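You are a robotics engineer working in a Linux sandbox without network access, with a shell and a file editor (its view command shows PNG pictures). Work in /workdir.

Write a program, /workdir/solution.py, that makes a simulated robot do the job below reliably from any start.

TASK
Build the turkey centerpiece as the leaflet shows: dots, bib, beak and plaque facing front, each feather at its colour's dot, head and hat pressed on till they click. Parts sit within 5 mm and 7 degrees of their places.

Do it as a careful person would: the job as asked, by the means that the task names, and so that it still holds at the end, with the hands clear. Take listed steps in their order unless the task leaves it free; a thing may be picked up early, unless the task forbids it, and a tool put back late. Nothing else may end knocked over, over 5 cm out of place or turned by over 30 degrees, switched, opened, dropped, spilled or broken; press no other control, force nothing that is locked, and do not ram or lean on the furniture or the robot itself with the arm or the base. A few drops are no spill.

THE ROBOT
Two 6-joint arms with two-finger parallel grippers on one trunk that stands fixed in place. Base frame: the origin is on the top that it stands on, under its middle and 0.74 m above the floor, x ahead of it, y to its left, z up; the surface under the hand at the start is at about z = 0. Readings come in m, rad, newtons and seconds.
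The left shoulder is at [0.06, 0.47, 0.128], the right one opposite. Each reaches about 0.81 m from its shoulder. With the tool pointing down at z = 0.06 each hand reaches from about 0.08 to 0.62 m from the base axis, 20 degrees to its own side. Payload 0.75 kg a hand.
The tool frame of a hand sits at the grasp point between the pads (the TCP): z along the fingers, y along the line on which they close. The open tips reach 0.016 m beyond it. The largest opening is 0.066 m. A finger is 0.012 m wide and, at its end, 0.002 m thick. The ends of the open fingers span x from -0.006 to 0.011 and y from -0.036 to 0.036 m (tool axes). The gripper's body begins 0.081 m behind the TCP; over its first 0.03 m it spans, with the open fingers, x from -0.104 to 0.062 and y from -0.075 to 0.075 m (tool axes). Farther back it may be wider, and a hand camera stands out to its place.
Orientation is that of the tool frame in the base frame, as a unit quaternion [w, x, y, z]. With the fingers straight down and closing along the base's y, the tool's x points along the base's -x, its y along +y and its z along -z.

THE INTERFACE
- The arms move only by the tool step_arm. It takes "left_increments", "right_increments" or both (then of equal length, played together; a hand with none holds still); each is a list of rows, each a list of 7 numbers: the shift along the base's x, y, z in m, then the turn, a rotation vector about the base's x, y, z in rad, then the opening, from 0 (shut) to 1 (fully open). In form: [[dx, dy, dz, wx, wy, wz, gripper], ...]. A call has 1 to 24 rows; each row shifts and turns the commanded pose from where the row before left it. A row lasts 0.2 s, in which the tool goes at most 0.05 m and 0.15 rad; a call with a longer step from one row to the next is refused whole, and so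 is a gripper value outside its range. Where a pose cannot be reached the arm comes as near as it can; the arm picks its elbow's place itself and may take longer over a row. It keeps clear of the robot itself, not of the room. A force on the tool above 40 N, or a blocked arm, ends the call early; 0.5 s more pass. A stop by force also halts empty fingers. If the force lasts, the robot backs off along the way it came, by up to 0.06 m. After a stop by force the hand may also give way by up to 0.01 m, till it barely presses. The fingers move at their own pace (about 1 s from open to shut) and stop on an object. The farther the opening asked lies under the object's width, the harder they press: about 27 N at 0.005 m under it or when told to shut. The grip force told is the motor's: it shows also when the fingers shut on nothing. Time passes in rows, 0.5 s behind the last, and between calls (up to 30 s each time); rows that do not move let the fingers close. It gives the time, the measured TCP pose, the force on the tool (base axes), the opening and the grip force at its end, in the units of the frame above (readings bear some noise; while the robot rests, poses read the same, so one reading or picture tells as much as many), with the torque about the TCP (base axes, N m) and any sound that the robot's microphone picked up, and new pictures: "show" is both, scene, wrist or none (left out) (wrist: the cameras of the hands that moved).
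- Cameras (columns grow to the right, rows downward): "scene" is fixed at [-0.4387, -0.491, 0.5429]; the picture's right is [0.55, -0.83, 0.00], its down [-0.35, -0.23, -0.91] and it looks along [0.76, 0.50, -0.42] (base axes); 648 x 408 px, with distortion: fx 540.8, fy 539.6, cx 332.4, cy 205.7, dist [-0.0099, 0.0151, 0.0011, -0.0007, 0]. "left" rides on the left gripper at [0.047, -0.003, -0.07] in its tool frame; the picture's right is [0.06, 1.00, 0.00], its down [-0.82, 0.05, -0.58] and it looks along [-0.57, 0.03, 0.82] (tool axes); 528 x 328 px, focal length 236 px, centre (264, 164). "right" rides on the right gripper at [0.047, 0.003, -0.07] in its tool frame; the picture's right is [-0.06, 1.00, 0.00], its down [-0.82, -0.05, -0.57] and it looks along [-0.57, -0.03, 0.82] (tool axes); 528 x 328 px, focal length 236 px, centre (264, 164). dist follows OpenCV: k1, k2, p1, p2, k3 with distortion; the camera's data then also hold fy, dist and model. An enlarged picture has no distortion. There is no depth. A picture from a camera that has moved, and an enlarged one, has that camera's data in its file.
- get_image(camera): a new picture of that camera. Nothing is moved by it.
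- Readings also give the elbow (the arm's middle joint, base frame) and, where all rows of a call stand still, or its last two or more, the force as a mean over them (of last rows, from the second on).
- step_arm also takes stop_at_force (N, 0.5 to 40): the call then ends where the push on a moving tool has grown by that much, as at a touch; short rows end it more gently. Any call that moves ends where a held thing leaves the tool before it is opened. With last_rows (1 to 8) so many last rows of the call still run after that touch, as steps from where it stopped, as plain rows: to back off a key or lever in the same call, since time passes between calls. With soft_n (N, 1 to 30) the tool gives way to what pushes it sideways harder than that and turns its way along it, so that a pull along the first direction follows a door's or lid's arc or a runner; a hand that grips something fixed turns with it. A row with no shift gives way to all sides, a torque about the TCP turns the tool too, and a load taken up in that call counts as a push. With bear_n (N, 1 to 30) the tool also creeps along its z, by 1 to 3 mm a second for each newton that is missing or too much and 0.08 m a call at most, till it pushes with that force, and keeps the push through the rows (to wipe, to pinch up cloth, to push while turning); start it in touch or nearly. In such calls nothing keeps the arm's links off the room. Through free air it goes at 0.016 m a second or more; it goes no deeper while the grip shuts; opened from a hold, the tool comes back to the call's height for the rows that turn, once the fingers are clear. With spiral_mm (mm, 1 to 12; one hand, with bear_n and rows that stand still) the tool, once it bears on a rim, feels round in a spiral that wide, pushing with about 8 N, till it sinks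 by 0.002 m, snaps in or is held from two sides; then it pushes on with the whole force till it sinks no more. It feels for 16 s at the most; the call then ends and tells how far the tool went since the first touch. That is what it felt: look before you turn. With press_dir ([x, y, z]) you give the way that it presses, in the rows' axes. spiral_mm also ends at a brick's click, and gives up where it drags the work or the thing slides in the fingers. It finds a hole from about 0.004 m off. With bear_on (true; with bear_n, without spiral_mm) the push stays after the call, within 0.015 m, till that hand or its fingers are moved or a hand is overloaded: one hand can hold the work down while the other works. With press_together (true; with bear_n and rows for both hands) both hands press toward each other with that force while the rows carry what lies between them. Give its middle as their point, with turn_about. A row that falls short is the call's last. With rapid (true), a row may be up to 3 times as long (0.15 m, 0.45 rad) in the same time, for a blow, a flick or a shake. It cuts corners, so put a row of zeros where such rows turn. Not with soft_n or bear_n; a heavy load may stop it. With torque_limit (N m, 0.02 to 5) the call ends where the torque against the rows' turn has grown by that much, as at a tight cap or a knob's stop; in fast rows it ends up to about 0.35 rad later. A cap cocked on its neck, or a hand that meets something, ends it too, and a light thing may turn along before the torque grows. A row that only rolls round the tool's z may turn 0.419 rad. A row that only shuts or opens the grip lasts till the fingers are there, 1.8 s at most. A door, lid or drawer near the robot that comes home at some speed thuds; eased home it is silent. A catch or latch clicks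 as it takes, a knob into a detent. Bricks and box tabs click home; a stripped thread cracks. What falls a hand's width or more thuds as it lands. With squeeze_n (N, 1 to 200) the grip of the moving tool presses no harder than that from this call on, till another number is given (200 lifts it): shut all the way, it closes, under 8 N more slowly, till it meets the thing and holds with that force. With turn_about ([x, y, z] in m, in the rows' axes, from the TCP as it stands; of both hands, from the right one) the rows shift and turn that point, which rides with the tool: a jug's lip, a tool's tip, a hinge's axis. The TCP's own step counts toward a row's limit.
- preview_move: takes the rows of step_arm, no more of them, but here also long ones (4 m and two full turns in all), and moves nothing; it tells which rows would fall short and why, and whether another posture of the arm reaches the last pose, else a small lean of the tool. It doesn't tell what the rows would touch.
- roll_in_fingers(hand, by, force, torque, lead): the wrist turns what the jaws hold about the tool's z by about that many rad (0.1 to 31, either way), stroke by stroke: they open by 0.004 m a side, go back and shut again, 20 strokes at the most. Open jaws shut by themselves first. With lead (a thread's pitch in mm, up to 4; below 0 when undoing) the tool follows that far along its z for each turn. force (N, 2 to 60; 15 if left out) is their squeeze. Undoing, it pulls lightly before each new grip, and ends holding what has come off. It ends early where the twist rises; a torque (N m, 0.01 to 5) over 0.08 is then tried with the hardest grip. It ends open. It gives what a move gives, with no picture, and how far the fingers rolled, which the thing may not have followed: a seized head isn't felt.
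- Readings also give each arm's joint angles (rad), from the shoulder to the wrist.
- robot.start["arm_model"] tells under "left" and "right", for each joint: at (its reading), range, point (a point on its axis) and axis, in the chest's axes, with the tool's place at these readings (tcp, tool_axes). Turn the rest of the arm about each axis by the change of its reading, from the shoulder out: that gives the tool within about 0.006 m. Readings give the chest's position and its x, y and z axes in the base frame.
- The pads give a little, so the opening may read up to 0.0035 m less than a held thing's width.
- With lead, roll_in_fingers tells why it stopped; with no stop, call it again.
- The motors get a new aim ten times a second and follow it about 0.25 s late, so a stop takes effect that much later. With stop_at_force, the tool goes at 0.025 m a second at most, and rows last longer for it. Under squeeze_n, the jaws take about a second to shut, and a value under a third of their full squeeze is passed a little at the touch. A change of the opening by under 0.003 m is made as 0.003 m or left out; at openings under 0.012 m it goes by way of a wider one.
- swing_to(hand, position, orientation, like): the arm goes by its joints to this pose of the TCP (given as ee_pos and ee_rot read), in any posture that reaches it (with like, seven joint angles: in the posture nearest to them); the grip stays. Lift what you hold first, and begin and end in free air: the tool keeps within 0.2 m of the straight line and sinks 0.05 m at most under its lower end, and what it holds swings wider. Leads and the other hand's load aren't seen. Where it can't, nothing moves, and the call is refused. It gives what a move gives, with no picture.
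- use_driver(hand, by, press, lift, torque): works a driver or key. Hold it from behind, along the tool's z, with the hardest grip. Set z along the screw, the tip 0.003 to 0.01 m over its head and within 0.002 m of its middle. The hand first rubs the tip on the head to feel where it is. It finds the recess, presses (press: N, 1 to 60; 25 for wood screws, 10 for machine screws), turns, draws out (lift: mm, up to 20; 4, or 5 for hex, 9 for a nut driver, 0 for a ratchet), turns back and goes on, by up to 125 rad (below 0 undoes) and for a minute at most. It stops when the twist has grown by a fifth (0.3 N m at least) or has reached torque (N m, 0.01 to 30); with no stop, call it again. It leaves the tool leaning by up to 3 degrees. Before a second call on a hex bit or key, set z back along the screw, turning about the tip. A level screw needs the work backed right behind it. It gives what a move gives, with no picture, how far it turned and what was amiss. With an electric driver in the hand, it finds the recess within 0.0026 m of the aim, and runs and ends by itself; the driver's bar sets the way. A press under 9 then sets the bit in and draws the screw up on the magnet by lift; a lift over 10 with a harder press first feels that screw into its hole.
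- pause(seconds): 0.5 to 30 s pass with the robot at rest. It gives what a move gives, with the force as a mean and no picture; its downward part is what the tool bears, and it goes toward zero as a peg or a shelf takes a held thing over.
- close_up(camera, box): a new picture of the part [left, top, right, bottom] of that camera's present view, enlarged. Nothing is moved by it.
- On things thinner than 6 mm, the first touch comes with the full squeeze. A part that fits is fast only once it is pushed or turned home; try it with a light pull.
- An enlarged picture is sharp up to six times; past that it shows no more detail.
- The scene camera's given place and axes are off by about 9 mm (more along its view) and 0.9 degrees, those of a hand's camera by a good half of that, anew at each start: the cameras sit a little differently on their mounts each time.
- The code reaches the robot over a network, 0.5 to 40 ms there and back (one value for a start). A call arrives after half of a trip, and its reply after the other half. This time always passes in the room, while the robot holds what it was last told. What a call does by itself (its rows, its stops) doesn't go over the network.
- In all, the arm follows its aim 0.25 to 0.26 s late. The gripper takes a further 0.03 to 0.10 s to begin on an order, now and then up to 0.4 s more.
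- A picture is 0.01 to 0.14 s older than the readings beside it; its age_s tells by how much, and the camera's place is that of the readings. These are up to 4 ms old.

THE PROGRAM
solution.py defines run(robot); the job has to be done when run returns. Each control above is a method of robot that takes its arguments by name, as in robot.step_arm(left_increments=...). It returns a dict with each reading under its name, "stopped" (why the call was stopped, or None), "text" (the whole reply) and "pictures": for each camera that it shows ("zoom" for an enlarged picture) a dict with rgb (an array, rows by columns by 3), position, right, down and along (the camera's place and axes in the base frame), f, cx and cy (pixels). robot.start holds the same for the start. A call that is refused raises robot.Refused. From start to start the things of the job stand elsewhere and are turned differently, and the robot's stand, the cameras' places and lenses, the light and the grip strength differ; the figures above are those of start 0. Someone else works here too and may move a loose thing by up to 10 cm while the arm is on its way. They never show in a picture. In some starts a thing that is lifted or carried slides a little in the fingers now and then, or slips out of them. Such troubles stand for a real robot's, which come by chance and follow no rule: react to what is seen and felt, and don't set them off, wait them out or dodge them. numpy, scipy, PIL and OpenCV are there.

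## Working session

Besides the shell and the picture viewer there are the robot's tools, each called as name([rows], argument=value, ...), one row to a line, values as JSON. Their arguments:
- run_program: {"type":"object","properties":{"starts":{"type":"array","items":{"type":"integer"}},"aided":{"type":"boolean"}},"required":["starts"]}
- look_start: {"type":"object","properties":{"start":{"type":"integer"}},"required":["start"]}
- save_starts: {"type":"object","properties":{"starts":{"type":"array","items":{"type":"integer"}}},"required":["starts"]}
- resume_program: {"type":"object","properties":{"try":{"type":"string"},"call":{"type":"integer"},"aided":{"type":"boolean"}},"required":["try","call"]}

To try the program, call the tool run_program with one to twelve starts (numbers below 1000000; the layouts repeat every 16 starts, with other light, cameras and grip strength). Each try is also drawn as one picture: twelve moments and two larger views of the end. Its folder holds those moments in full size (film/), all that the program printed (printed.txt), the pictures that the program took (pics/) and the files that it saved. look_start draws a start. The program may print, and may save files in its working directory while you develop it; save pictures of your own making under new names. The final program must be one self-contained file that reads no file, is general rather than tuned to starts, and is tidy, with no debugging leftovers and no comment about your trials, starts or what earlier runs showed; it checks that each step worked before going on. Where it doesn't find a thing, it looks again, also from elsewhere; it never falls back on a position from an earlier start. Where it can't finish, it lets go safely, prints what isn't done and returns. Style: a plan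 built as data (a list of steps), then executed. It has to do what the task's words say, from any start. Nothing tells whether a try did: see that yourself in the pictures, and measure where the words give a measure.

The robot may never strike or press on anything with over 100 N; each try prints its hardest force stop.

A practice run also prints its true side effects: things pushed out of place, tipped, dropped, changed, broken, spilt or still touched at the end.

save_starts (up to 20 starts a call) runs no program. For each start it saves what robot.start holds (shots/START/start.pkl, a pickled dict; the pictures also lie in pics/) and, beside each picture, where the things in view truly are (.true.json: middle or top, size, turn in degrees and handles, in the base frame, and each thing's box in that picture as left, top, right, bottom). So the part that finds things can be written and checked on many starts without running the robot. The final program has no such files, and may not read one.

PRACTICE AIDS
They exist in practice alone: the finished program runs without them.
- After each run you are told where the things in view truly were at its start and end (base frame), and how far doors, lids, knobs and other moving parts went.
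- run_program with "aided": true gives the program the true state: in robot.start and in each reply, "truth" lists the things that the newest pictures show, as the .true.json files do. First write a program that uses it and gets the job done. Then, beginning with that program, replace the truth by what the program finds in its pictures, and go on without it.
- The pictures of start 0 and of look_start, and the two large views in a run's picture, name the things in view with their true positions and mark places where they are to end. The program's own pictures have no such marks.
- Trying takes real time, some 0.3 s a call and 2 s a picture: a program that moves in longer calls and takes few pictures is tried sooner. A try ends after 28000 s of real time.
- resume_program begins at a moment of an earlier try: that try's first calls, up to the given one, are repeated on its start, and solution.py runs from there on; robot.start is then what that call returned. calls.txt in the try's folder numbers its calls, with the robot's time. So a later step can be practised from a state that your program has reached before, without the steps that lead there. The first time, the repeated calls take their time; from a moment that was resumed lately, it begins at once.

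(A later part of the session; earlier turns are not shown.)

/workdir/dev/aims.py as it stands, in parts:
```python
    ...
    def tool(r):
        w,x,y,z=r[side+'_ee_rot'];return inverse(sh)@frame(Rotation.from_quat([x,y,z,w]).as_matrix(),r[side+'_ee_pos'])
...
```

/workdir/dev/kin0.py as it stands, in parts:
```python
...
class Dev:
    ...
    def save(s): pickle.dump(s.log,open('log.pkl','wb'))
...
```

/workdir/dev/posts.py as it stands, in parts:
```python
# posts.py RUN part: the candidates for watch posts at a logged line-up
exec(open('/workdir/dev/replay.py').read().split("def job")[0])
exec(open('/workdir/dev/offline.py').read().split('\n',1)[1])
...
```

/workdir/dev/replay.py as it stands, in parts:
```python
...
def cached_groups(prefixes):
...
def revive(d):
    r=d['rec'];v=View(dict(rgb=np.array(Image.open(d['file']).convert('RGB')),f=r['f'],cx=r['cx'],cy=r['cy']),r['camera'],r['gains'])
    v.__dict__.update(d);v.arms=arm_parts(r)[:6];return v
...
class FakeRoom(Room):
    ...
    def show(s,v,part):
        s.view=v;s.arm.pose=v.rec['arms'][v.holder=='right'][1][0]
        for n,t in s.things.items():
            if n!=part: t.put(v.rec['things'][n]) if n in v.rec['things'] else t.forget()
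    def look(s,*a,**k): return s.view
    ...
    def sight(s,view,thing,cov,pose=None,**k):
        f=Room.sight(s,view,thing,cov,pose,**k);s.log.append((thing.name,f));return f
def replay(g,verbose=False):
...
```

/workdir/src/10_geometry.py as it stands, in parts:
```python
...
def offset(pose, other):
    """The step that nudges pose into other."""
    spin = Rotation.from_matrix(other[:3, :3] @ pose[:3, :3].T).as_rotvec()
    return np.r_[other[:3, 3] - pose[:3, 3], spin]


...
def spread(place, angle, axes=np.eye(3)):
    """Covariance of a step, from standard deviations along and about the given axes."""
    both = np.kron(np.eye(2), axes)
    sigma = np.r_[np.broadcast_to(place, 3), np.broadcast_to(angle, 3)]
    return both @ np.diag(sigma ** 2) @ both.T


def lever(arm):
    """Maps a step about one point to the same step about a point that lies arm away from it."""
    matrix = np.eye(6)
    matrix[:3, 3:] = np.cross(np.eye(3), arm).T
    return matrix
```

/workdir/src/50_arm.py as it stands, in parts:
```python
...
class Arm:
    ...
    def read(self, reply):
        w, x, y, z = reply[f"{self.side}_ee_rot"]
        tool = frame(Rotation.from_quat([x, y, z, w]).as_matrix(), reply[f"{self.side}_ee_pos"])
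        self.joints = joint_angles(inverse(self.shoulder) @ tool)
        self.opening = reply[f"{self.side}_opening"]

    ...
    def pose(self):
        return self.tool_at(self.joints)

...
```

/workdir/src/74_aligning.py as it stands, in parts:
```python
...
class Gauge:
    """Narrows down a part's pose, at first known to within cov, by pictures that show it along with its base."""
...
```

```bash
cd /workdir && cat src/40_vision.py src/10_geometry.py
```

```text
# ---------------------------------------------------------------- fitting shapes to pictures

class View:
    """One picture, with its camera's pose, the gains that make its colours neutral, and the arms as they stood."""

    def __init__(self, picture, camera, gains=1.0, arms=()):
        self.picture, self.camera, self.gains, self.arms = picture, camera, gains, list(arms)
        self.focal = picture["f"]
        self.centre = np.array([picture["cx"], picture["cy"]]) - 0.5
        self.size = np.array(picture["rgb"].shape[1::-1])
        self.blurred = {}

    @cached_property
    def rgb(self):
        return self.picture["rgb"].astype(np.float32) * np.float32(self.gains) / 255

    def project(self, points):
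        local = (points - self.camera[:3, 3]) @ self.camera[:3, :3]
        depth = np.maximum(local[..., 2:], 0.002)
        return local[..., :2] / depth * self.focal + self.centre, local[..., 2]

    def rays(self, pixels):
        local = np.c_[(pixels - self.centre) / self.focal, np.ones(len(pixels))]
        return unit(local) @ self.camera[:3, :3].T

    def table_points(self, pixels, height):
        rays = self.rays(pixels)
        return self.camera[:3, 3] + rays * (height - self.camera[2, 3]) / np.minimum(rays[:, 2:], -0.001)

    def shows(self, pixels, margin=2):
        return np.all((pixels >= margin) & (pixels <= self.size - 1 - margin), axis=-1)

    def colours(self, pixels, blur=0.6):
        """Colours at an array of pixel places (rows x columns x 2)."""
        blur = round(blur, 1)
        if blur not in self.blurred:
            self.blurred[blur] = cv2.GaussianBlur(self.rgb, (0, 0), blur)
        return cv2.remap(self.blurred[blur], pixels.astype(np.float32), None, cv2.INTER_LINEAR,
                         borderMode=cv2.BORDER_REPLICATE)


def pixel_grid(view, step):
    return np.stack(np.meshgrid(*(np.arange(step / 2, size, step) for size in view.size)), -1)


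def tone(rgb):
    """Brightness and two colour coordinates that shading leaves nearly unchanged."""
    red, green, blue = np.moveaxis(rgb, -1, 0)
    total = red + green + blue + 0.05
    return np.stack([np.log(total / 3), (red - green) / total, (green - blue) / total], -1)


def likeness(tones, paint):
    """How much each tone looks like the paint, from 0 to 1."""
    mean, weights = PAINTS[paint]
    miss = (tones - mean) @ weights
    return 1 / (1 + ((miss * miss).sum(-1) / 12) ** 2)


def trace(view, pixels, things):
    """Depth and solid that each pixel sees among things, a list of (shape, pose)."""
    rays = view.rays(pixels)
    depth, seen = np.full(len(rays), np.inf), np.full(len(rays), None)
    for shape, pose in things:
        eye, local = carry(inverse(pose), view.camera[:3, 3]), rays @ pose[:3, :3]
        for solid in shape.solids:
            here = solid.hit(eye, local)
            nearer = here < depth
            depth[nearer], seen[nearer] = here[nearer], solid
    return depth, seen


def in_sight(view, points, things):
    """Which of the points the picture shows, with none of the things in front of them."""
    pixels, depth = view.project(points)
    distance = np.linalg.norm(points - view.camera[:3, 3], axis=1)
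    return view.shows(pixels) & (depth > 0.01) & (trace(view, pixels, things)[0] > distance - 3 * MM)


def front_shown(view, shape, pose, others):
    """Above zero where the marks of the shape's front show as they should, below zero where they are missing."""
    patches, normals, paints = map(np.array, zip(*shape.tells))
    patches, middles = carry(pose, patches), carry(pose, patches.mean(1))
    facing = (unit(view.camera[:3, 3] - middles) * (normals @ pose[:3, :3].T)).sum(1) > 0.25
    shown = facing & in_sight(view, middles, [(shape, pose), *others])
    tones = tone(view.colours(view.project(patches)[0]))
    return np.mean(shown * [likeness(patch, paint).max() - 0.4 for patch, paint in zip(tones, paints)])


def edge_segments(view, shape, pose):
    """Stretches of edge that face the camera: (end, other end, solid, inner paint, outer paint, hole).
    Walking along one in the picture, its inner side lies to the right."""
    eye = carry(inverse(pose), view.camera[:3, 3])
    found = []
    for solid in shape.solids:
        if solid.outlined:
            pixels, depth = view.project(carry(pose, solid.points))
            loop = cv2.convexHull(pixels.astype(np.float32), returnPoints=False).ravel()
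            found += [(solid.points[a], solid.points[b], solid, solid.paint, None, False)
                      for a, b in zip(loop, np.roll(loop, -1)) if min(depth[a], depth[b]) > 0.01]
    for mark in shape.marks:
        if unit(eye - mark.points.mean(0)) @ mark.facing > 0.2:
            found += [(b, a, None, mark.inner, mark.outer, mark.hole)
                      for a, b in zip(mark.points, np.roll(mark.points, -1, 0))]
    for a, b, one, other, paint in shape.creases:
        towards = unit(eye - a)
        if min(towards @ one, towards @ other) > 0.15:
            found.append((a, b, None, paint, paint, False))
    return found


@dataclass
class Edges:
    """Visible edge points of a shape, with the paints expected on both sides of each."""
    points: np.ndarray
    pixels: np.ndarray
    normals: np.ndarray
    inner: np.ndarray
    outer: np.ndarray
    hole: np.ndarray
    share: float


def visible_edges(view, shape, pose, others, count=400):
    """Points along the shape's edges that neither it nor the others hide; None if there are too few."""
    segments = edge_segments(view, shape, pose)
    if not segments:
        return None
    start, end, solid, inner, outer, hole = (np.array(column) for column in zip(*segments))
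    start, end = carry(pose, start), carry(pose, end)
    first, last = view.project(start)[0], view.project(end)[0]
    reach = np.cumsum(np.minimum(np.linalg.norm(last - first, axis=1), 1000))
    along = np.arange(0.5, reach[-1], np.clip(reach[-1] / count, 1.5, 6))
    which = np.searchsorted(reach, along)
    part = (reach[which] - along) / np.diff(reach, prepend=0)[which]
    points = end[which] + part[:, None] * (start - end)[which]
    pixels, depth = view.project(points)
    keep = view.shows(pixels) & (depth > 0.01)
    which, points, pixels = which[keep], points[keep], pixels[keep]
    normals = unit(last - first)[which] @ np.array([[0, -1], [1, 0]])
    things = [(shape, pose), *others]
    distance = np.linalg.norm(points - view.camera[:3, 3], axis=1)
    depth_in, seen_in = trace(view, pixels - 0.7 * normals, things)
    depth_out, seen_out = trace(view, pixels + 2.0 * normals, things)
    drawn = np.equal(solid[which], None)
    slack = 2 * MM + 10 * distance / view.focal
    keep = np.where(drawn, np.minimum(depth_in, depth_out) > distance - slack,
                    (seen_in == solid[which]) & (depth_out > distance - 0.5 * MM))
    behind = np.array(["any" if seen is None else seen.paint for seen in seen_out], object)
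    outer = np.where(drawn, outer[which], behind)
    if keep.sum() < 8:
        return None
    return Edges(points[keep], pixels[keep], normals[keep], inner[which][keep], outer[keep], hole[which][keep],
                 keep.sum() / len(along))


def edge_evidence(view, edges, across):
    """How much each place across each edge point (offsets in pixels) looks like that edge, 0 to 1."""
    step = across[1] - across[0]
    side = max(1, int(round(2.0 / step)))
    wide = np.r_[across[0] - step * np.arange(side, 0, -1), across, across[-1] + step * np.arange(1, side + 1)]
    places = edges.pixels[:, None] + wide[:, None] * edges.normals[:, None]
    tangent = edges.normals[:, None, ::-1] * [1, -1]
    rgb = sum(view.colours(places + k * tangent, max(0.6, 0.5 * step)) for k in (-1.2, 0, 1.2)) / 3
    change = np.gradient(np.log(rgb + 0.08), axis=1)[:, side:-side] / min(step, 1.0)
    strength = np.linalg.norm(change, axis=2)
    tones = tone(rgb)
    before, after = tones[:, :-2 * side], tones[:, 2 * side:]
    fits = np.zeros_like(strength)
    for inner, outer in set(zip(edges.inner, edges.outer)):
        rows = (edges.inner == inner) & (edges.outer == outer)
        if outer == inner:
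            beyond = 0.6 * likeness(after[rows], inner)
        elif outer == "either":
            beyond = 0.8
        elif outer == "any":
            beyond = 1 - 0.8 * likeness(after[rows], inner)
        else:
            beyond = 0.15 + 0.85 * likeness(after[rows], outer)
        fits[rows] = likeness(before[rows], inner) * beyond
    fits[edges.hole] *= np.where(change[edges.hole].sum(2) > 0, 1.4, 0.1)
    peak = cv2.dilate(strength, np.ones((1, 2 * side + 1), np.uint8))
    crest = (strength / (peak + 1e-6)) ** 4
    return fits * crest * peak ** 2 / (peak ** 2 + 0.035 ** 2) * view.shows(places[:, side:-side], 1)


def edge_motion(view, edges, pose):
    """How far each edge point moves across its edge, in pixels, per unit of a step of the pose."""
    axes = view.camera[:3, :3]
    local = (edges.points - view.camera[:3, 3]) @ axes
    outward = np.c_[edges.normals, -(edges.normals * local[:, :2]).sum(1) / local[:, 2]]
    slide = view.focal / local[:, 2:] * outward @ axes.T
    return np.c_[slide, np.cross(edges.points - pose[:3, 3], slide)]


def best_guess(motion, evidence, across, cov, random):
    """Random search for the step that lays most edge points on evidence."""
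    rows = np.arange(len(motion))[:: max(1, len(motion) // 200)]
    motion, evidence, step = motion[rows], evidence[rows].astype(np.float32), across[1] - across[0]
    root = np.linalg.cholesky(cov)
    seeds, width = np.zeros((1, 6)), 1.0
    for count, soft in ((4000, 2.0), (2000, 1.4), (1500, 1.0), (1000, 0.7)):
        trials = np.r_[seeds, seeds[random.integers(len(seeds), size=count)] + width * random.normal(size=(count, 6))]
        smooth = cv2.GaussianBlur(evidence, (0, 1), soft) * soft
        smooth[:, [0, -1]] = 0
        index = np.clip(np.rint((trials @ root.T @ motion.T - across[0]) / step), 0, len(across) - 1).astype(int)
        score = smooth[np.arange(len(rows)), index].mean(1) * (1 - 0.006 * (trials ** 2).sum(1))
        seeds, width = trials[np.argsort(-score)[:25]], width * 0.4
    return root @ seeds[0]


@dataclass
class Fit:
    """cov takes in what was known before; noise is the covariance of what the picture alone tells.
    support is the share of the visible edge that the picture bears out."""
    pose: np.ndarray
    cov: np.ndarray
    noise: np.ndarray
    support: float = 0.0


def fit(view, shape, pose, cov, others=(), rounds=4):
    """The pose near the expected one at which the shape's edges lie on those in the picture."""
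    expected, prior, reach = pose, np.linalg.inv(cov), None
    for stage in range(rounds):
        edges = visible_edges(view, shape, pose, others)
        if edges is None:
            return Fit(expected, cov, 100 * cov)
        motion = edge_motion(view, edges, pose)
        scale = view.focal / np.linalg.norm(edges.points - view.camera[:3, 3], axis=1).mean()
        noise = np.hypot(0.6, 0.15 * MM * scale)
        if reach is None:
            reach = min(3 * np.sqrt(((motion @ cov) * motion).sum(1)).mean(), 90)
        reach = max(reach, 4 * noise, 4)
        across = np.linspace(-reach, reach, 61 if reach > 15 else 41)
        evidence = edge_evidence(view, edges, across)
        step = np.zeros(6)
        if stage == 0 and reach > 5 * noise:
            step = best_guess(motion, evidence, across, cov, np.random.default_rng(0))
        drift = offset(expected, pose)
        for width in np.maximum(np.array([0.2, 0.14, 0.1, 0.07, 0.05, 0.05]) * reach, 1.5 * noise):
            near = evidence * np.exp(-0.5 * ((across - (motion @ step)[:, None]) / width) ** 2)
            target = (near ** 2 * across).sum(1) / ((near ** 2).sum(1) + 1e-9)
            weight = near.max(1) * min(1.0, 80 / len(motion)) / max(noise, 0.5 * width) ** 2
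            told = (motion.T * weight) @ motion
            step = np.linalg.solve(prior + told, (motion.T * weight) @ target - prior @ drift)
        pose, reach = nudge(pose, step), 0.35 * reach
    support = float(np.minimum(near.max(1) / 0.4, 1).mean())
    told *= min(1.0, 2 * edges.share ** 1.5 * support ** 3)
    return Fit(pose, np.linalg.inv(prior + told), np.linalg.inv(prior / 100 + told), support)


def face_front(view, shape, pose, others, count):
    """The pose in that of so many turns which the picture bears out best, and whether it leaves no doubt."""
    angles = np.arange(count) * 2 * np.pi / count
    poses = [pose @ turn(EZ, angle) for angle in angles]
    if shape.tells:
        merits = np.array([front_shown(view, shape, turned, others) for turned in poses])
    else:
        holes = Shape(shape.solids, [mark for mark in shape.marks if mark.hole])
        merits = np.array([fit(view, holes, turned, spread(0.4 * MM, 0.2 * DEG), others).support for turned in poses])
    best = merits.argmax()
    rival = merits[np.cos(angles - angles[best]) < 0.5].max(initial=0 if count > 2 else -1)
    return poses[best], merits[best] > rival + 0.08
"""Builds the turkey centerpiece with two arms.

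The hand cameras find the kit by fitting models of its parts to their pictures. One arm carries a part to its
seat while the other watches, so that the part is lined up with what it goes into and not with the arm's readings.
The job itself is the list PLAN at the end of this file; each step checks its result and is tried afresh if it fails.
"""
import itertools
from contextlib import suppress
from dataclasses import dataclass, field, replace
from functools import cached_property, lru_cache

import cv2
import numpy as np
from scipy.optimize import least_squares, linear_sum_assignment
from scipy.spatial import ConvexHull
from scipy.spatial.distance import cdist
from scipy.spatial.transform import Rotation

MM = 0.001
DEG = np.pi / 180
EX, EY, EZ = np.eye(3)


# ---------------------------------------------------------------- poses (4 x 4 matrices)

def unit(v):
    return v / np.maximum(np.linalg.norm(v, axis=-1, keepdims=True), 1e-12)


def shift(x=0.0, y=0.0, z=0.0):
    pose = np.eye(4)
    pose[:3, 3] = x, y, z
    return pose


def turn(axis, angle):
    pose = np.eye(4)
    pose[:3, :3] = cv2.Rodrigues(np.asarray(axis, float) * angle)[0]
    return pose


def frame(rotation, origin):
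    pose = shift(*origin)
    pose[:3, :3] = rotation
    return pose


def inverse(pose):
    return frame(pose[:3, :3].T, -pose[:3, :3].T @ pose[:3, 3])


def carry(pose, points):
    return np.asarray(points) @ pose[:3, :3].T + pose[:3, 3]


def nudge(pose, step):
    """The pose shifted by step[:3] and turned about its own origin by step[3:], in outer axes."""
    return frame(cv2.Rodrigues(np.array(step[3:], float))[0] @ pose[:3, :3], pose[:3, 3] + step[:3])


def offset(pose, other):
    """The step that nudges pose into other."""
    spin = Rotation.from_matrix(other[:3, :3] @ pose[:3, :3].T).as_rotvec()
    return np.r_[other[:3, 3] - pose[:3, 3], spin]


def apart(pose, other):
    """Distance and angle between two poses."""
    step = offset(pose, other)
    return np.linalg.norm(step[:3]), np.linalg.norm(step[3:])


def between(pose, other, spacing=2 * MM):
    """Evenly spaced poses from just after pose up to other."""
    step = offset(pose, other)
    count = int(max(np.linalg.norm(step[:3]), 0.15 * np.linalg.norm(step[3:])) / spacing) + 1
    return [nudge(pose, step * k / count) for k in range(1, count + 1)]


def pointing(along, across, origin):
    """The pose whose z runs along one direction and whose y lies nearest to another."""
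    z = unit(np.asarray(along, float))
    x = unit(np.cross(across, z))
    return frame(np.c_[x, np.cross(z, x), z], origin)


def bearing(azimuth, elevation):
    return np.array([np.cos(azimuth) * np.cos(elevation), np.sin(azimuth) * np.cos(elevation), np.sin(elevation)])


def heading(pose):
    return np.arctan2(pose[1, 0], pose[0, 0])


def level(pose):
    """The pose stood upright on the table."""
    return shift(*pose[:2, 3]) @ turn(EZ, heading(pose))


def spread(place, angle, axes=np.eye(3)):
    """Covariance of a step, from standard deviations along and about the given axes."""
    both = np.kron(np.eye(2), axes)
    sigma = np.r_[np.broadcast_to(place, 3), np.broadcast_to(angle, 3)]
    return both @ np.diag(sigma ** 2) @ both.T


def lever(arm):
    """Maps a step about one point to the same step about a point that lies arm away from it."""
    matrix = np.eye(6)
    matrix[:3, 3:] = np.cross(np.eye(3), arm).T
    return matrix
```

```bash
cd /workdir && python3 - <<'EOF'
from PIL import Image
import glob
fs=['runs/036_start1002/pics/%s.png'%n for n in ('506_zoom','509_zoom','510_zoom','511_zoom','521_left','522_zoom')]+['runs/038_start1002/pics/537_right.png','runs/038_start1002/pics/539_zoom.png']
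W=Image.new('RGB',(528*3,328*3))
for i,f in enumerate(fs):
    W.paste(Image.open(f).resize((528,328)),(528*(i%3),328*(i//3)))
W.save('pics/a.png')
EOF
sed -n 436,470p runs/036_start1002/calls.txt | tr '\n' ';'; cat dev/slides.py
```

```text
# slides.py PREFIXES: how far each part was found from where it was gripped, at the first line-up
import sys,glob,re,numpy as np
for run in sorted(d for p in sys.argv[1:] for d in glob.glob('runs/'+p+'*')):
    out=[];cur=None
    for l in open(run+'/dev.txt'):
        m=re.search(r'took (\w+)',l)
        if m: cur=[m[1],np.zeros(6),l.split(']')[0][1:]]
        m=re.search(r'cmp .*?\[(.*?)\]',l)
        if m and cur: cur[1]+=np.array(m[1].split(),float)
        if cur and ('insert' in l or 'lined' in l):
            e=cur[1]
            if np.linalg.norm(e[:3])>6 or np.linalg.norm(e[3:5])>6: out.append('%s@%s %s'%(cur[0],cur[2],e.round().astype(int).tolist()))
            cur=None
    if out: print(run[5:],*out)
```

View /workdir/pics/a.png

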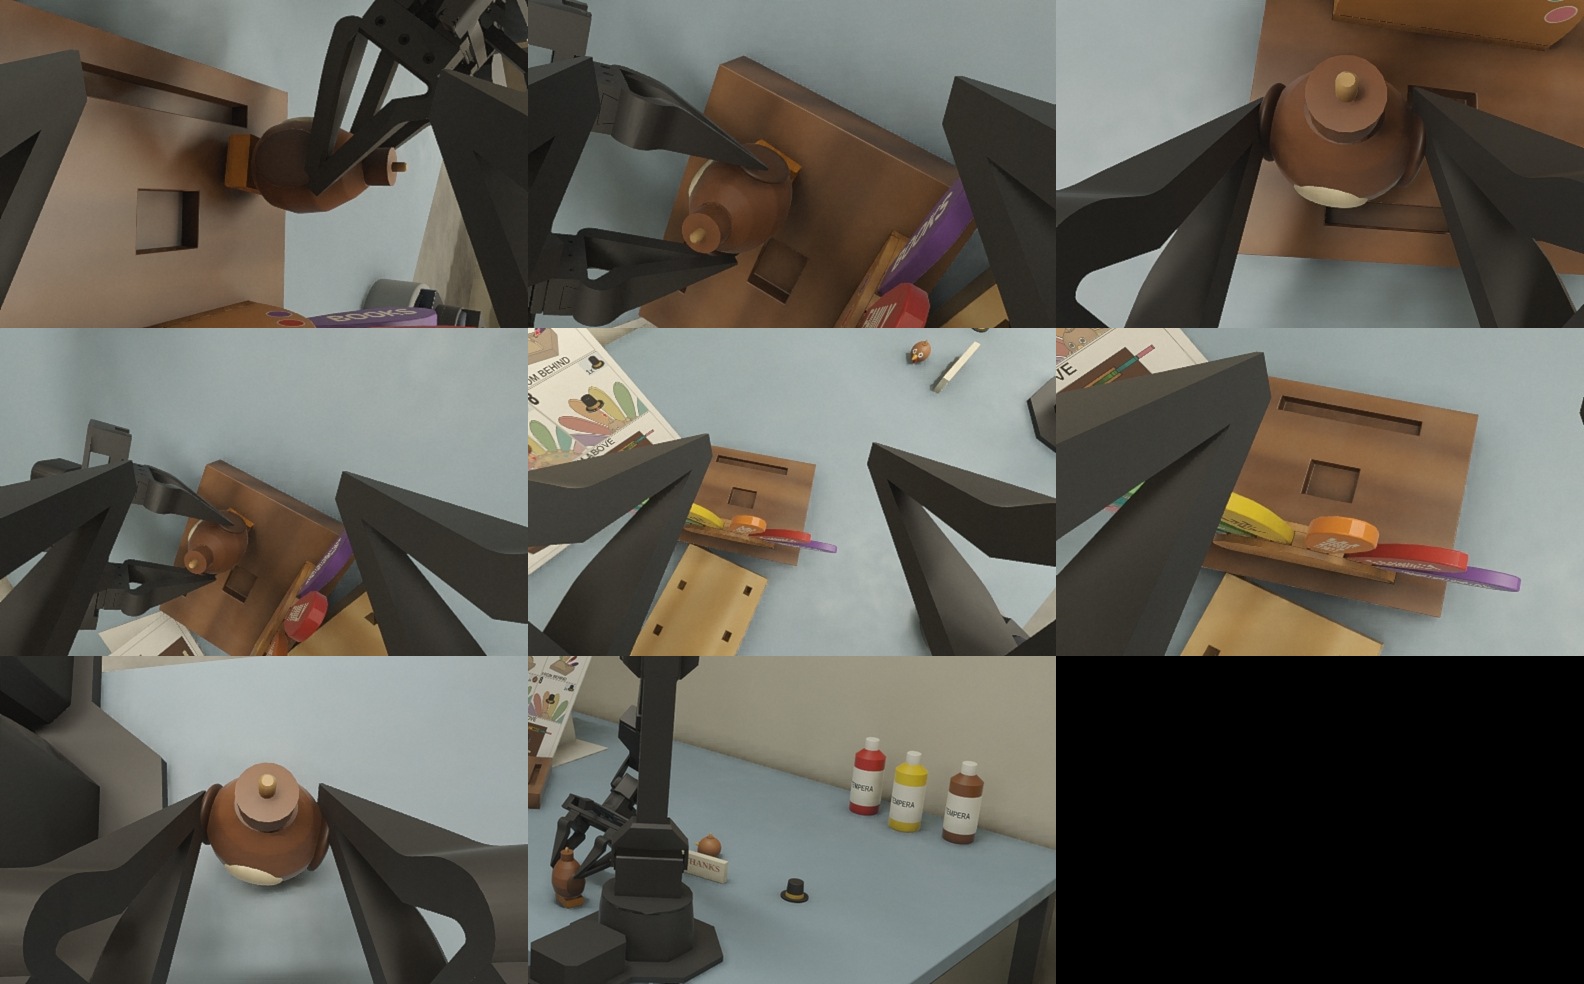

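```bash
cd /workdir && cat dev/replay.py dev/core.py dev/sub.py dev/bodygrip.py; cat build.sh; cat dev/show.py; ls dev
```

```text
# replay.py PREFIXES: re-runs the line-up measurements on logged views and compares with the truth
exec(open('/workdir/dev/lineups.py').read().split("if __name__")[0])
if os.environ.get('X'): exec(os.environ['X']);S.update(all_shapes())
def cached_groups(prefixes):
    out=[]
    for p in prefixes:
        f='/tmp/groups_%s.pkl'%p
        if not os.path.exists(f):
            G=[[dict(file=v.file,rec=v.rec,run=v.run,part=v.part,holder=v.holder,truth=v.truth) for v in g] for g in groups([p])]
            pickle.dump(G,open(f,'wb'))
        out+=pickle.load(open(f,'rb'))
    return out
def revive(d):
    r=d['rec'];v=View(dict(rgb=np.array(Image.open(d['file']).convert('RGB')),f=r['f'],cx=r['cx'],cy=r['cy']),r['camera'],r['gains'])
    v.__dict__.update(d);v.arms=arm_parts(r)[:6];return v
class FakeArm:
    pose=np.eye(4)
class FakeRoom(Room):
    def __init__(s): s.things={n:Thing(n,sh) for n,sh in S.items()};s.arm=FakeArm();s.log=[]
    def show(s,v,part):
        s.view=v;s.arm.pose=v.rec['arms'][v.holder=='right'][1][0]
        for n,t in s.things.items():
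            if n!=part: t.put(v.rec['things'][n]) if n in v.rec['things'] else t.forget()
    def look(s,*a,**k): return s.view
    def scenery(s,without=()): return arm_parts(s.view.rec)+[(t.shape,t.pose) for t in s.things.values() if t.known and t not in without]
    def sight(s,view,thing,cov,pose=None,**k):
        f=Room.sight(s,view,thing,cov,pose,**k);s.log.append((thing.name,f));return f
def replay(g,verbose=False):
    g=[revive(d) for d in g];v=g[0];room=FakeRoom();room.show(v,v.part);part,base=room.things[v.part],room.things[SEATS[v.part].base]
    part.put(v.rec['things'][v.part],room.arm)
    to_part=lever(part.pose[:3,3]-room.arm.pose[:3,3])
    cov=spread(3*MM,(5 if SEATS[v.part].clicks else 2)*DEG)+to_part@spread(0,[0,2*DEG,0],room.arm.pose[:3,:3])@to_part.T
    R=level(v.rec['things']['plinth'])[:3,:3];errs=[];sups=[];ga=Gauge(room,part,base,cov)
    for v in g:
        room.show(v,v.part);room.log=[];ga.look(None);cov=ga.cov
        e=(est_rel(v,part.pose,base.pose)-true_rel(v))/MM
        yaw=(np.degrees(heading(part.pose)-heading(v.rec['things']['plinth']))-v.truth[v.part]['yaw']+v.truth['plinth']['yaw']+90)%180-90
        L=lever(part.middle-part.pose[:3,3]);sd=np.sqrt(np.diag(R.T@(L@cov@L.T)[:3,:3]@R))/MM
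        tilt=np.degrees(np.arccos(min(1,part.pose[2,2])))-v.truth[v.part]['tilt']
        errs.append(np.r_[e,yaw,tilt]);sups.append('/'.join('%.2f'%f.support for n,f in room.log))
        if verbose: print('  ',v.rec['call'],v.rec['side'][0],'look',(-unit(part.middle-v.camera[:3,3])@R).round(1),sups[-1],'err',errs[-1].round(1),'sd',sd.round(1),'%.1f'%np.degrees(np.sqrt(cov[5,5])))
    return errs[-1],sd,sups
def job(g): return replay(g)
if __name__=='__main__':
    from multiprocessing import Pool
    kinds=os.environ.get('K','fan feather body head hat plaque').split()
    G=[g for g in cached_groups(sys.argv[1:]) if g[0]['part'].split()[-1] in kinds]
    if os.environ.get('V'):
        for g in G: print(g[0]['run'],g[0]['part']);replay(g,True)
        sys.exit()
    with Pool(2) as p: res=p.map(job,G)
    for k in kinds:
        l=[(g[0]['run'],g[0]['rec']['call'],*r) for g,r in zip(G,res) if g[0]['part'].split()[-1]==k]
        if not l: continue
        a=np.array([x[2] for x in l]);m=np.median(a,0)
        print(k,len(l),'median',m.round(1),'sd',a.std(0).round(2),'claimed',np.array([x[3] for x in l]).mean(0).round(2))
        for x in l:
            if np.linalg.norm((x[2]-m)[:3])>2 or k!='hat' and abs(x[2][3])>4: print('    ',x[0],x[1],x[2].round(1),*x[4])
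# dev: loads the sources and offers drawing + data helpers
import sys,glob,pickle,json,os,time
for f in sorted(glob.glob('/workdir/src/*.py')): exec(compile(open(f).read(),f,'exec'))
from PIL import Image
np.set_printoptions(precision=2,suppress=True,linewidth=200)
NAMES = {'turkey plinth':'plinth','tail fan':'fan','turkey body':'body','turkey head':'head','pilgrim hat':'hat','thanks plaque':'plaque','feather holder':'holder','turkey leaflet':'leaflet'}
def draw(view,things,others=(),im=None,col=(0,255,0),scale=1):
    if im is None: im=cv2.resize(np.clip(view.rgb*255,0,255).astype(np.uint8),None,fx=scale,fy=scale,interpolation=cv2.INTER_CUBIC)
    for i,(s,p) in enumerate(things):
        e=visible_edges(view,s,p,[t for j,t in enumerate(things) if j!=i]+list(others),250)
        if e is not None:
            for u in (e.pixels+.5)*scale-.5: cv2.circle(im,tuple(int(x) for x in np.round(u*16)),10,col,-1,cv2.LINE_AA,4)
    return im
def plain(view): return np.clip(view.rgb*255,0,255).astype(np.uint8)
def sheet(ims,out,cols=3,scale=.8,rot=True,labels=None):
    h=max(i.shape[0] for i in ims);w=max(i.shape[1] for i in ims);rows=(len(ims)+cols-1)//cols;M=np.zeros((h*rows,w*cols,3),np.uint8)
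    for k,i in enumerate(ims):
        i=np.ascontiguousarray(i[::-1,::-1] if rot else i)
        if labels is not None: cv2.putText(i,str(labels[k]),(4,20),0,.7,(255,255,0),2)
        M[k//cols*h:k//cols*h+i.shape[0],k%cols*w:k%cols*w+i.shape[1]]=i
    Image.fromarray(M).resize((int(M.shape[1]*scale),int(M.shape[0]*scale)),Image.LANCZOS).save(out)
def load_views(run):
    recs=pickle.load(open(run+'/views.pkl','rb'))
    files=[f for f in sorted(glob.glob(run+'/pics/*.png'),key=lambda f:int(os.path.basename(f).split('_')[0])) if not os.path.basename(f).startswith('000_') and 'scene' not in f]
    assert len(files)>=len(recs),(len(files),len(recs))
    out=[]
    for r,f in zip(recs,files):
        v=View(dict(rgb=np.array(Image.open(f).convert('RGB')),f=r['f'],cx=r['cx'],cy=r['cy']),r['camera'],r['gains']);v.rec=r;v.file=f;out.append(v)
    return out
def arm_parts(r):
    return [p for o,P in r['arms'] for p in zip((hand_shape(round(o,4)),FOREARM,UPPER_ARM),P)]+[(POLE,np.eye(4)),(ARM_BASE,shift(.06,.47)),(ARM_BASE,shift(.06,-.47))]
def all_shapes():
    return {"plinth": plinth_shape(), "holder": holder_shape(), "leaflet": leaflet_shape(),"fan": fan_shape(), "plaque": plaque_shape(), "body": body_shape(), "head": head_shape(),"hat": hat_shape(), **{f"{c} feather": feather_shape(c) for c in COLOURS}}
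def sub(p,*pairs):
    s=open(p).read()
    for a,b in zip(pairs[::2],pairs[1::2]):
        assert a in s,(p,a);s=s.replace(a,b,1)
    open(p,'w').write(s)
# dev: tries belly grips on the body
def trial(room):
    body=room.things['body']
    for az in ((0,180),(45,225,135,315),(60,240,120,300),(90,270)):
        grips=pinches((0,0,38),55,az,40,8)
        grips=[replace(g,width=56*MM) for g in grips]
        try:
            arm,grip=hold_in_place(room,body,grips)
            approach(room,arm,body,grip.pose,WIDE_OPEN)
            arm.settle(body.pose@grip.pose);room.look(arm)
            a=t2('body');arm.open_to(0);room.look(arm)
            print(az,arm.side,'op %.1f'%(arm.opening/MM),a,'->',t2('body'))
            arm.held,arm.hold=body,grip;body.home=body.pose;body.put(arm.pose@inverse(grip.pose),arm)
            lift(arm);room.look(arm);print('   lifted',t2('body'),'op %.1f'%(arm.opening/MM))
            set_down(room,arm,body.home);room.look(arm);print('   down',t2('body'))
        except Setback as e: print(az,e);free_hands(room)
PLAN[:]=[PLAN[0],PLAN[1],Step('trial',trial),PLAN[-1]]
#!/bin/bash
# build.sh [dev files...]: solution.py = src + optional dev files
cd /workdir; cat src/*.py "$@" > solution.py; python3 -c "import ast;ast.parse(open('solution.py').read())"
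# show.py RUN calls [scale]: pictures with the prior (red) and fitted (green) edges
exec(open('/workdir/dev/core.py').read())
S=all_shapes();ims=[];lab=[]
for run,calls in zip(sys.argv[1::2],sys.argv[2::2]):
  V={v.rec['call']:v for v in load_views(run if '/' in run else 'runs/'+run)}
  for c in calls.split(','):
    raw=c.endswith('r');v=V[int(c.rstrip('r'))];im=plain(v);im=np.clip(im*(140/max(np.percentile(im,80),60)),0,255).astype(np.uint8)
    for n,p,cov,fp,fc,sup,cnt in ([] if raw else v.rec['fits'][-3:]):
        oth=arm_parts(v.rec)+[(S[m],P) for m,P in v.rec['things'].items() if m!=n]
        im=draw(v,[(S[n],fp)],oth,im)
    ims.append(im);lab.append('%s %s '%(c,v.rec['side'][0])+' '.join('%.2f'%f[5] for f in v.rec['fits'][-3:]))
sheet(ims,'/workdir/pics/a.png',cols=3,scale=1,labels=lab)
a1.py
a2.py
a3.py
a4.py
a5.py
a6.py
a7.py
a8.py
a9.py
aims.py
aims2.py
b1.py
b2.py
b3.py
b4.py
b5.py
b6.py
bodygrip.py
bumps.py
byedge.py
c1.py
c2.py
c3.py
c4.py
c5.py
cal004.pkl
clicks.py
core.py
corr.py
d1.py
d2.py
e1.py
e10.py
e11.py
e12.py
e2.py
e3.py
e4.py
e5.py
e6.py
e7.py
e8.py
e9.py
examines.py
f1.py
f2.py
f3.py
f4.py
fake.py
fakeall.sh
frict.py
frict2.py
frict3.py
full.py
fuzz.py
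g1.py
g2.py
gaps.py
hooks.py
jam.py
jumps.py
kin0.py
label.py
labels.pkl
ld.py
lineups.py
moves.py
near.py
offline.py
over.py
paintdata.pkl
paints.py
path.py
perview.py
places.py
posts.py
prep.py
pulls.py
release.py
replay.py
res.pkl
reshow.py
sagfit.py
shapefit.py
shapes0.py
show.py
slides.py
slip.py
stiff.py
stiff2.py
stiff3.py
sub.py
trace.py
tt.py
twists.py
whylevel.py
yaws.py
```

```bash
cd /workdir && cat dev/lineups.py | head -40; cat > dev/own.py <<'EOF'
# own.py PREFIXES: the hold as the own camera alone measures it, against the gauge's result
exec(open('/workdir/dev/replay.py').read().split("def job(g)")[0])
def play(tool,part,slide,pivot):
    L=lever(part[:3,3]-tool[:3,3]);return L@spread([slide,0.8*MM,slide],[0.7*DEG,pivot,0.7*DEG],tool[:3,:3])@L.T
def job(g):
    g=[revive(d) for d in g];v=g[0];room=FakeRoom();room.show(v,v.part);part,base=room.things[v.part],room.things[SEATS[v.part].base]
    part.put(v.rec['things'][v.part],room.arm);nominal=part.local
    to_part=lever(part.pose[:3,3]-room.arm.pose[:3,3])
    ga=Gauge(room,part,base,spread(3*MM,TWIST_IN_GRIP.get(part.kind,2)*DEG)+to_part@spread(0,[0,2*DEG,0],room.arm.pose[:3,:3])@to_part.T)
    for v in g: room.show(v,v.part);ga.look(None)
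    final=part.pose;part.local=nominal;R=final[:3,:3]
    if v.rec['side']!=v.holder: return None
    out=[offset(final,part.pose)[:3]@R/MM]
    for s,p in ((2,2),(8,4)):
        f=room.sight(v,part,play(room.arm.pose,part.pose,s*MM,p*DEG));out+=[offset(final,f.pose)[:3]@R/MM,[f.support]]
    return np.concatenate(out)
if __name__=='__main__':
    from multiprocessing import Pool
    G=cached_groups(sys.argv[1:])
    with Pool(2) as p: res=p.map(job,G)
    for k in 'fan feather body head hat plaque'.split():
        l=[(g[0]['run'],g[0]['rec']['call'],r) for g,r in zip(G,res) if g[0]['part'].split()[-1]==k and r is not None]
        a=np.array([x[2] for x in l]);print(k,len(l),'\n  mean',a.mean(0).round(2),'\n  sd  ',a.std(0).round(2))
        for x in l:
            if max(np.linalg.norm(x[2][i:i+3]) for i in (0,3,7))>6: print('     ',x[0],x[1],x[2].round(1))
EOF
timeout 550 python3 dev/own.py 034 035
```

```text
# line-up data: groups of views of a held part over its base, with the truth
exec(open('/workdir/dev/core.py').read())
S=all_shapes();SEATS={s.part:s for s in SEATS}
def groups(prefixes):
    for run in sorted(d for p in prefixes for d in glob.glob('/workdir/runs/'+p+'*')):
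        log=pickle.load(open(run+'/log.pkl','rb'))[0];M=pickle.load(open(run+'/moves.pkl','rb'))
        bad=next((i for i,(n,a,r) in enumerate(log,1) if i>10 and any('reach' in k for k in r)),9999)
        cur=[]
        for v in load_views(run):
            r=v.rec;F=r['fits'];v.run=os.path.basename(run)
            if r['call']>=bad: break
            held={m['side']:m['held'] for m in M if m['call']<=r['call']}
            part=next((n for n in reversed([f[0] for f in F]) if n in SEATS and SEATS[n].base==F[0][0]),None) if F else None
            if part is None and cur and F and F[0][0]==SEATS[cur[0].part].base and len(F)==1 and F[0][5]<.35 and len(cur)<3: part=cur[0].part
            side=part and next((s for s,k in held.items() if k==part.split()[-1]),None)
            if part and side:
                v.part,v.holder=part,side;cur.append(v)
                v.truth={NAMES.get(t['name'],t['name']):t for n,a,q in log[max(0,r['call']-12):r['call']] for t in q.get('truth') or []}
                v.arms=arm_parts(r)[:6]
                if side==r['side']:
                    if len(cur)==3: yield cur
                    cur=[]
            else: cur=[]
def true_rel(v):
    """true middle of the part minus true middle of the base, in plinth axes"""
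    b=SEATS[v.part].base;R=turn(EZ,v.truth['plinth']['yaw']*DEG)[:3,:3]
    return (np.array(v.truth[v.part]['centre'])-v.truth[b]['centre'])@R
def mid(n,P): return carry(P,S[n].centre if n!='head' else np.array([0,-5,21.2])*MM)
def est_rel(v,P,B):
    return (mid(v.part,P)-mid(SEATS[v.part].base,B))@level(v.rec['things']['plinth'])[:3,:3]
if __name__=='__main__':
    out={}
    for g in groups(sys.argv[1:]):
        v=g[0];b=SEATS[v.part].base;T=v.rec['things'];last=g[-1]
        V=pickle.load(open('/workdir/runs/%s/views.pkl'%v.run,'rb'))
        e0=(est_rel(v,T[v.part],T[b])-true_rel(v))/MM
        T=last.rec['things'];e2=(est_rel(last,T[v.part],T[b])-true_rel(last))/MM
        out.setdefault(v.part.split()[-1],[]).append((v.run,v.rec['call'],e0,e2))
    for k,l in out.items():
        a=np.array([x[2] for x in l]);c=np.array([x[3] for x in l])
fan 19 
  mean [-0.15  0.41  1.47  0.12  0.09  1.02  0.6   0.02 -0.06  0.23  0.62] 
  sd   [0.79 1.   4.12 0.81 1.17 3.4  0.15 0.55 0.89 0.48 0.11]
      035_start113 186 [ 0.6  3.7 16.4  2.8  3.2 15.3  0.2  1.3  0.3  0.3  0.6]
      035_start114 195 [ 0.8  0.   9.3 -0.  -0.1  0.2  0.9  0.  -0.1  0.1  0.9]
feather 133 
  mean [-0.47  0.46  1.64 -1.08  0.3   1.92  0.69 -0.7   0.31  2.03  0.7 ] 
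  sd   [1.25 0.89 1.85 1.91 0.99 1.36 0.09 1.78 0.99 1.76 0.09]
      034_start103 249 [-1.   1.2  9.   0.   1.2  4.4  0.7  0.1  1.2  4.2  0.7]
      034_start103 313 [ 0.3  1.3 -0.  -0.1  1.8  2.1  0.5 -5.6  2.  14.8  0.5]
      034_start110 213 [ 0.5  1.3  6.7 -0.4  1.3  3.4  0.7 -0.4  1.2  3.4  0.7]
      034_start110 344 [ 0.4 -0.   0.4 -7.5 -0.4 -0.3  0.7 -9.7 -0.4 -0.1  0.7]
      034_start81 408 [-2.   0.8  5.7 -3.   0.7  5.3  0.6 -0.9  0.6  2.3  0.8]
      034_start99 365 [ 2.4 -0.3  3.7  3.8 -0.3  1.8  0.4  6.8 -0.1  1.6  0.4]
      035_start101 357 [ 0.7  0.6 -1.5 -6.2  0.8 -2.   0.8 -4.   0.9 -4.3  0.7]
      035_start104 358 [ 0.2  0.4 -0.3 -7.7 -0.3 -0.1  0.7 -7.7 -0.3  0.   0.7]
      035_start109 355 [-5.   0.9  3.7 -0.6  0.7  2.8  0.6  0.4  0.6  3.   0.6]
      035_start113 292 [ 0.1  0.5  2.4 -5.2 -2.2  3.1  0.6 -4.2 -2.   2.2  0.6]
      035_start113 355 [-4.2  0.3  8.2 -4.4 -0.1  7.2  0.6 -0.3  0.   0.9  0.7]
      035_start119 241 [ 0.9  1.7  8.3 -0.9  1.9  6.1  0.6  0.   2.1  3.7  0.7]
      035_start119 347 [-4.3  0.   3.3 -6.8 -0.   2.1  0.6 -1.   0.1  3.9  0.6]
      035_start119 442 [ 1.2  0.8  6.2 -1.6  0.8  3.8  0.7 -0.6  0.8  2.4  0.6]
body 19 
  mean [-0.02  0.34 -0.22 -0.13 -0.27 -0.45  0.76 -0.03 -0.2  -0.34  0.77] 
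  sd   [1.29 1.38 0.99 1.21 0.8  0.44 0.12 1.03 0.87 0.62 0.09]
head 35 
  mean [-0.42 -0.24 -0.   -0.66 -0.68  0.8   0.8  -0.66 -0.66  0.82  0.8 ] 
  sd   [0.89 1.02 1.15 1.08 0.91 0.53 0.04 1.08 0.97 0.52 0.03]
      034_start103 536 [ 2.1  0.4 -5.6  2.2  1.3  0.2  0.7  2.2  2.1  0.6  0.8]
hat 18 
  mean [0.26 0.14 0.95 0.28 0.13 0.18 0.69 0.31 0.11 0.35 0.7 ] 
  sd   [1.13 0.9  1.34 1.05 0.65 0.99 0.11 1.04 0.68 0.74 0.11]
      035_start105 602 [1.1 0.8 6.1 1.8 0.9 0.9 0.7 1.8 0.9 0.7 0.7]
plaque 20 
  mean [-0.32 -0.31  1.2  -0.21 -0.29  0.79  0.76 -0.26 -0.29  0.84  0.77] 
  sd   [1.5  1.08 1.48 1.43 0.94 1.34 0.08 1.38 0.94 1.69 0.08]
```

```bash
cd /workdir && grep -A4 "put back" runs/0{26,27,28,29,30,31,32,33,34,35}*/dev.txt | cut -c1-170 | head -70; grep -l "plinth is not where" runs/0{27,28,29,30,31,32,33,34,35,36}*/printed.txt; ls -d runs/0{27,28,29,30,31,32,33,34,35,36}* | wc -l; cat runs/036_start1003/printed.txt; grep -h "Setback" runs/0{32,34,35,36}*/printed.txt | cut -c1-120 | sort | uniq -c | sort -rn
```

```text
runs/028_start49/dev.txt:[688]  put back orange feather
runs/028_start49/dev.txt-[694]  set down [0.23 0.48]
runs/028_start49/dev.txt-[695] VERDICT BAD fan 0.5/0/0 yel 3.3/0/3 gre 3.6/0/3 **ora 389.7/-27/70 **red 40.2/-8/-31 **pur 114.2/-7/-54 **tea 152.3/-7/-31 **pin 131.3/-7/-
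runs/028_start49/dev.txt-[695] cpu 91 s, wall 1197 s
--
runs/030_start65/dev.txt:[328]  put back orange feather
runs/030_start65/dev.txt-[334]  set down [0.22 0.48]
runs/030_start65/dev.txt-[338]    recheck sup 0.69 [-2.9  5.   0.7 -0.5 -0.2 -0.7] lean 6.3/6
runs/030_start65/dev.txt-[340]    recheck sup 0.73 [ 0.4  0.   0.1 -0.2 -0.1  0.1] lean 6.1/6
runs/030_start65/dev.txt-[343]  took fan left lean 0 op 18.0
runs/028_start31/printed.txt
runs/028_start49/printed.txt
runs/036_start1002/printed.txt
runs/036_start1003/printed.txt
68
Setback at 'turn the plinth to where both hands reach it': the plinth is not where it was.
The turkey is built.
      5 Setback at 'stand the body in the plinth': the right arm was stopped: stopped in row 4 (right hand): the force on the to
      4 Setback at 'stand the body in the plinth': the body is nowhere to be seen.
      3 Setback at 'take the hands away': the right arm was stopped: stopped in row 4 (right hand): the force on the tool passed
      2 Setback at 'stand the body in the plinth': the body is not where it was.
      1 Setback at 'turn the plinth to where both hands reach it': the plinth is not where it was.
      1 Setback at 'take the hands away': the right arm was stopped: stopped in row 3 (right hand): the force on the tool passed
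      1 Setback at 'stand the fan in the plinth': the right arm was stopped: stopped in row 7 (right hand): the held thing left 
      1 Setback at 'stand the body in the plinth': the right arm was stopped: stopped in row 14 (right hand): the held thing lef
      1 Setback at 'stand the body in the plinth': the plinth is not where it was.
      1 Setback at 'set the hat on': the hat is not where it was.
      1 Setback at 'put the purple feather in at its dot': the purple feather does not go into its place.
      1 Setback at 'put the orange feather in at its dot': the orange feather does not go into its place.
```

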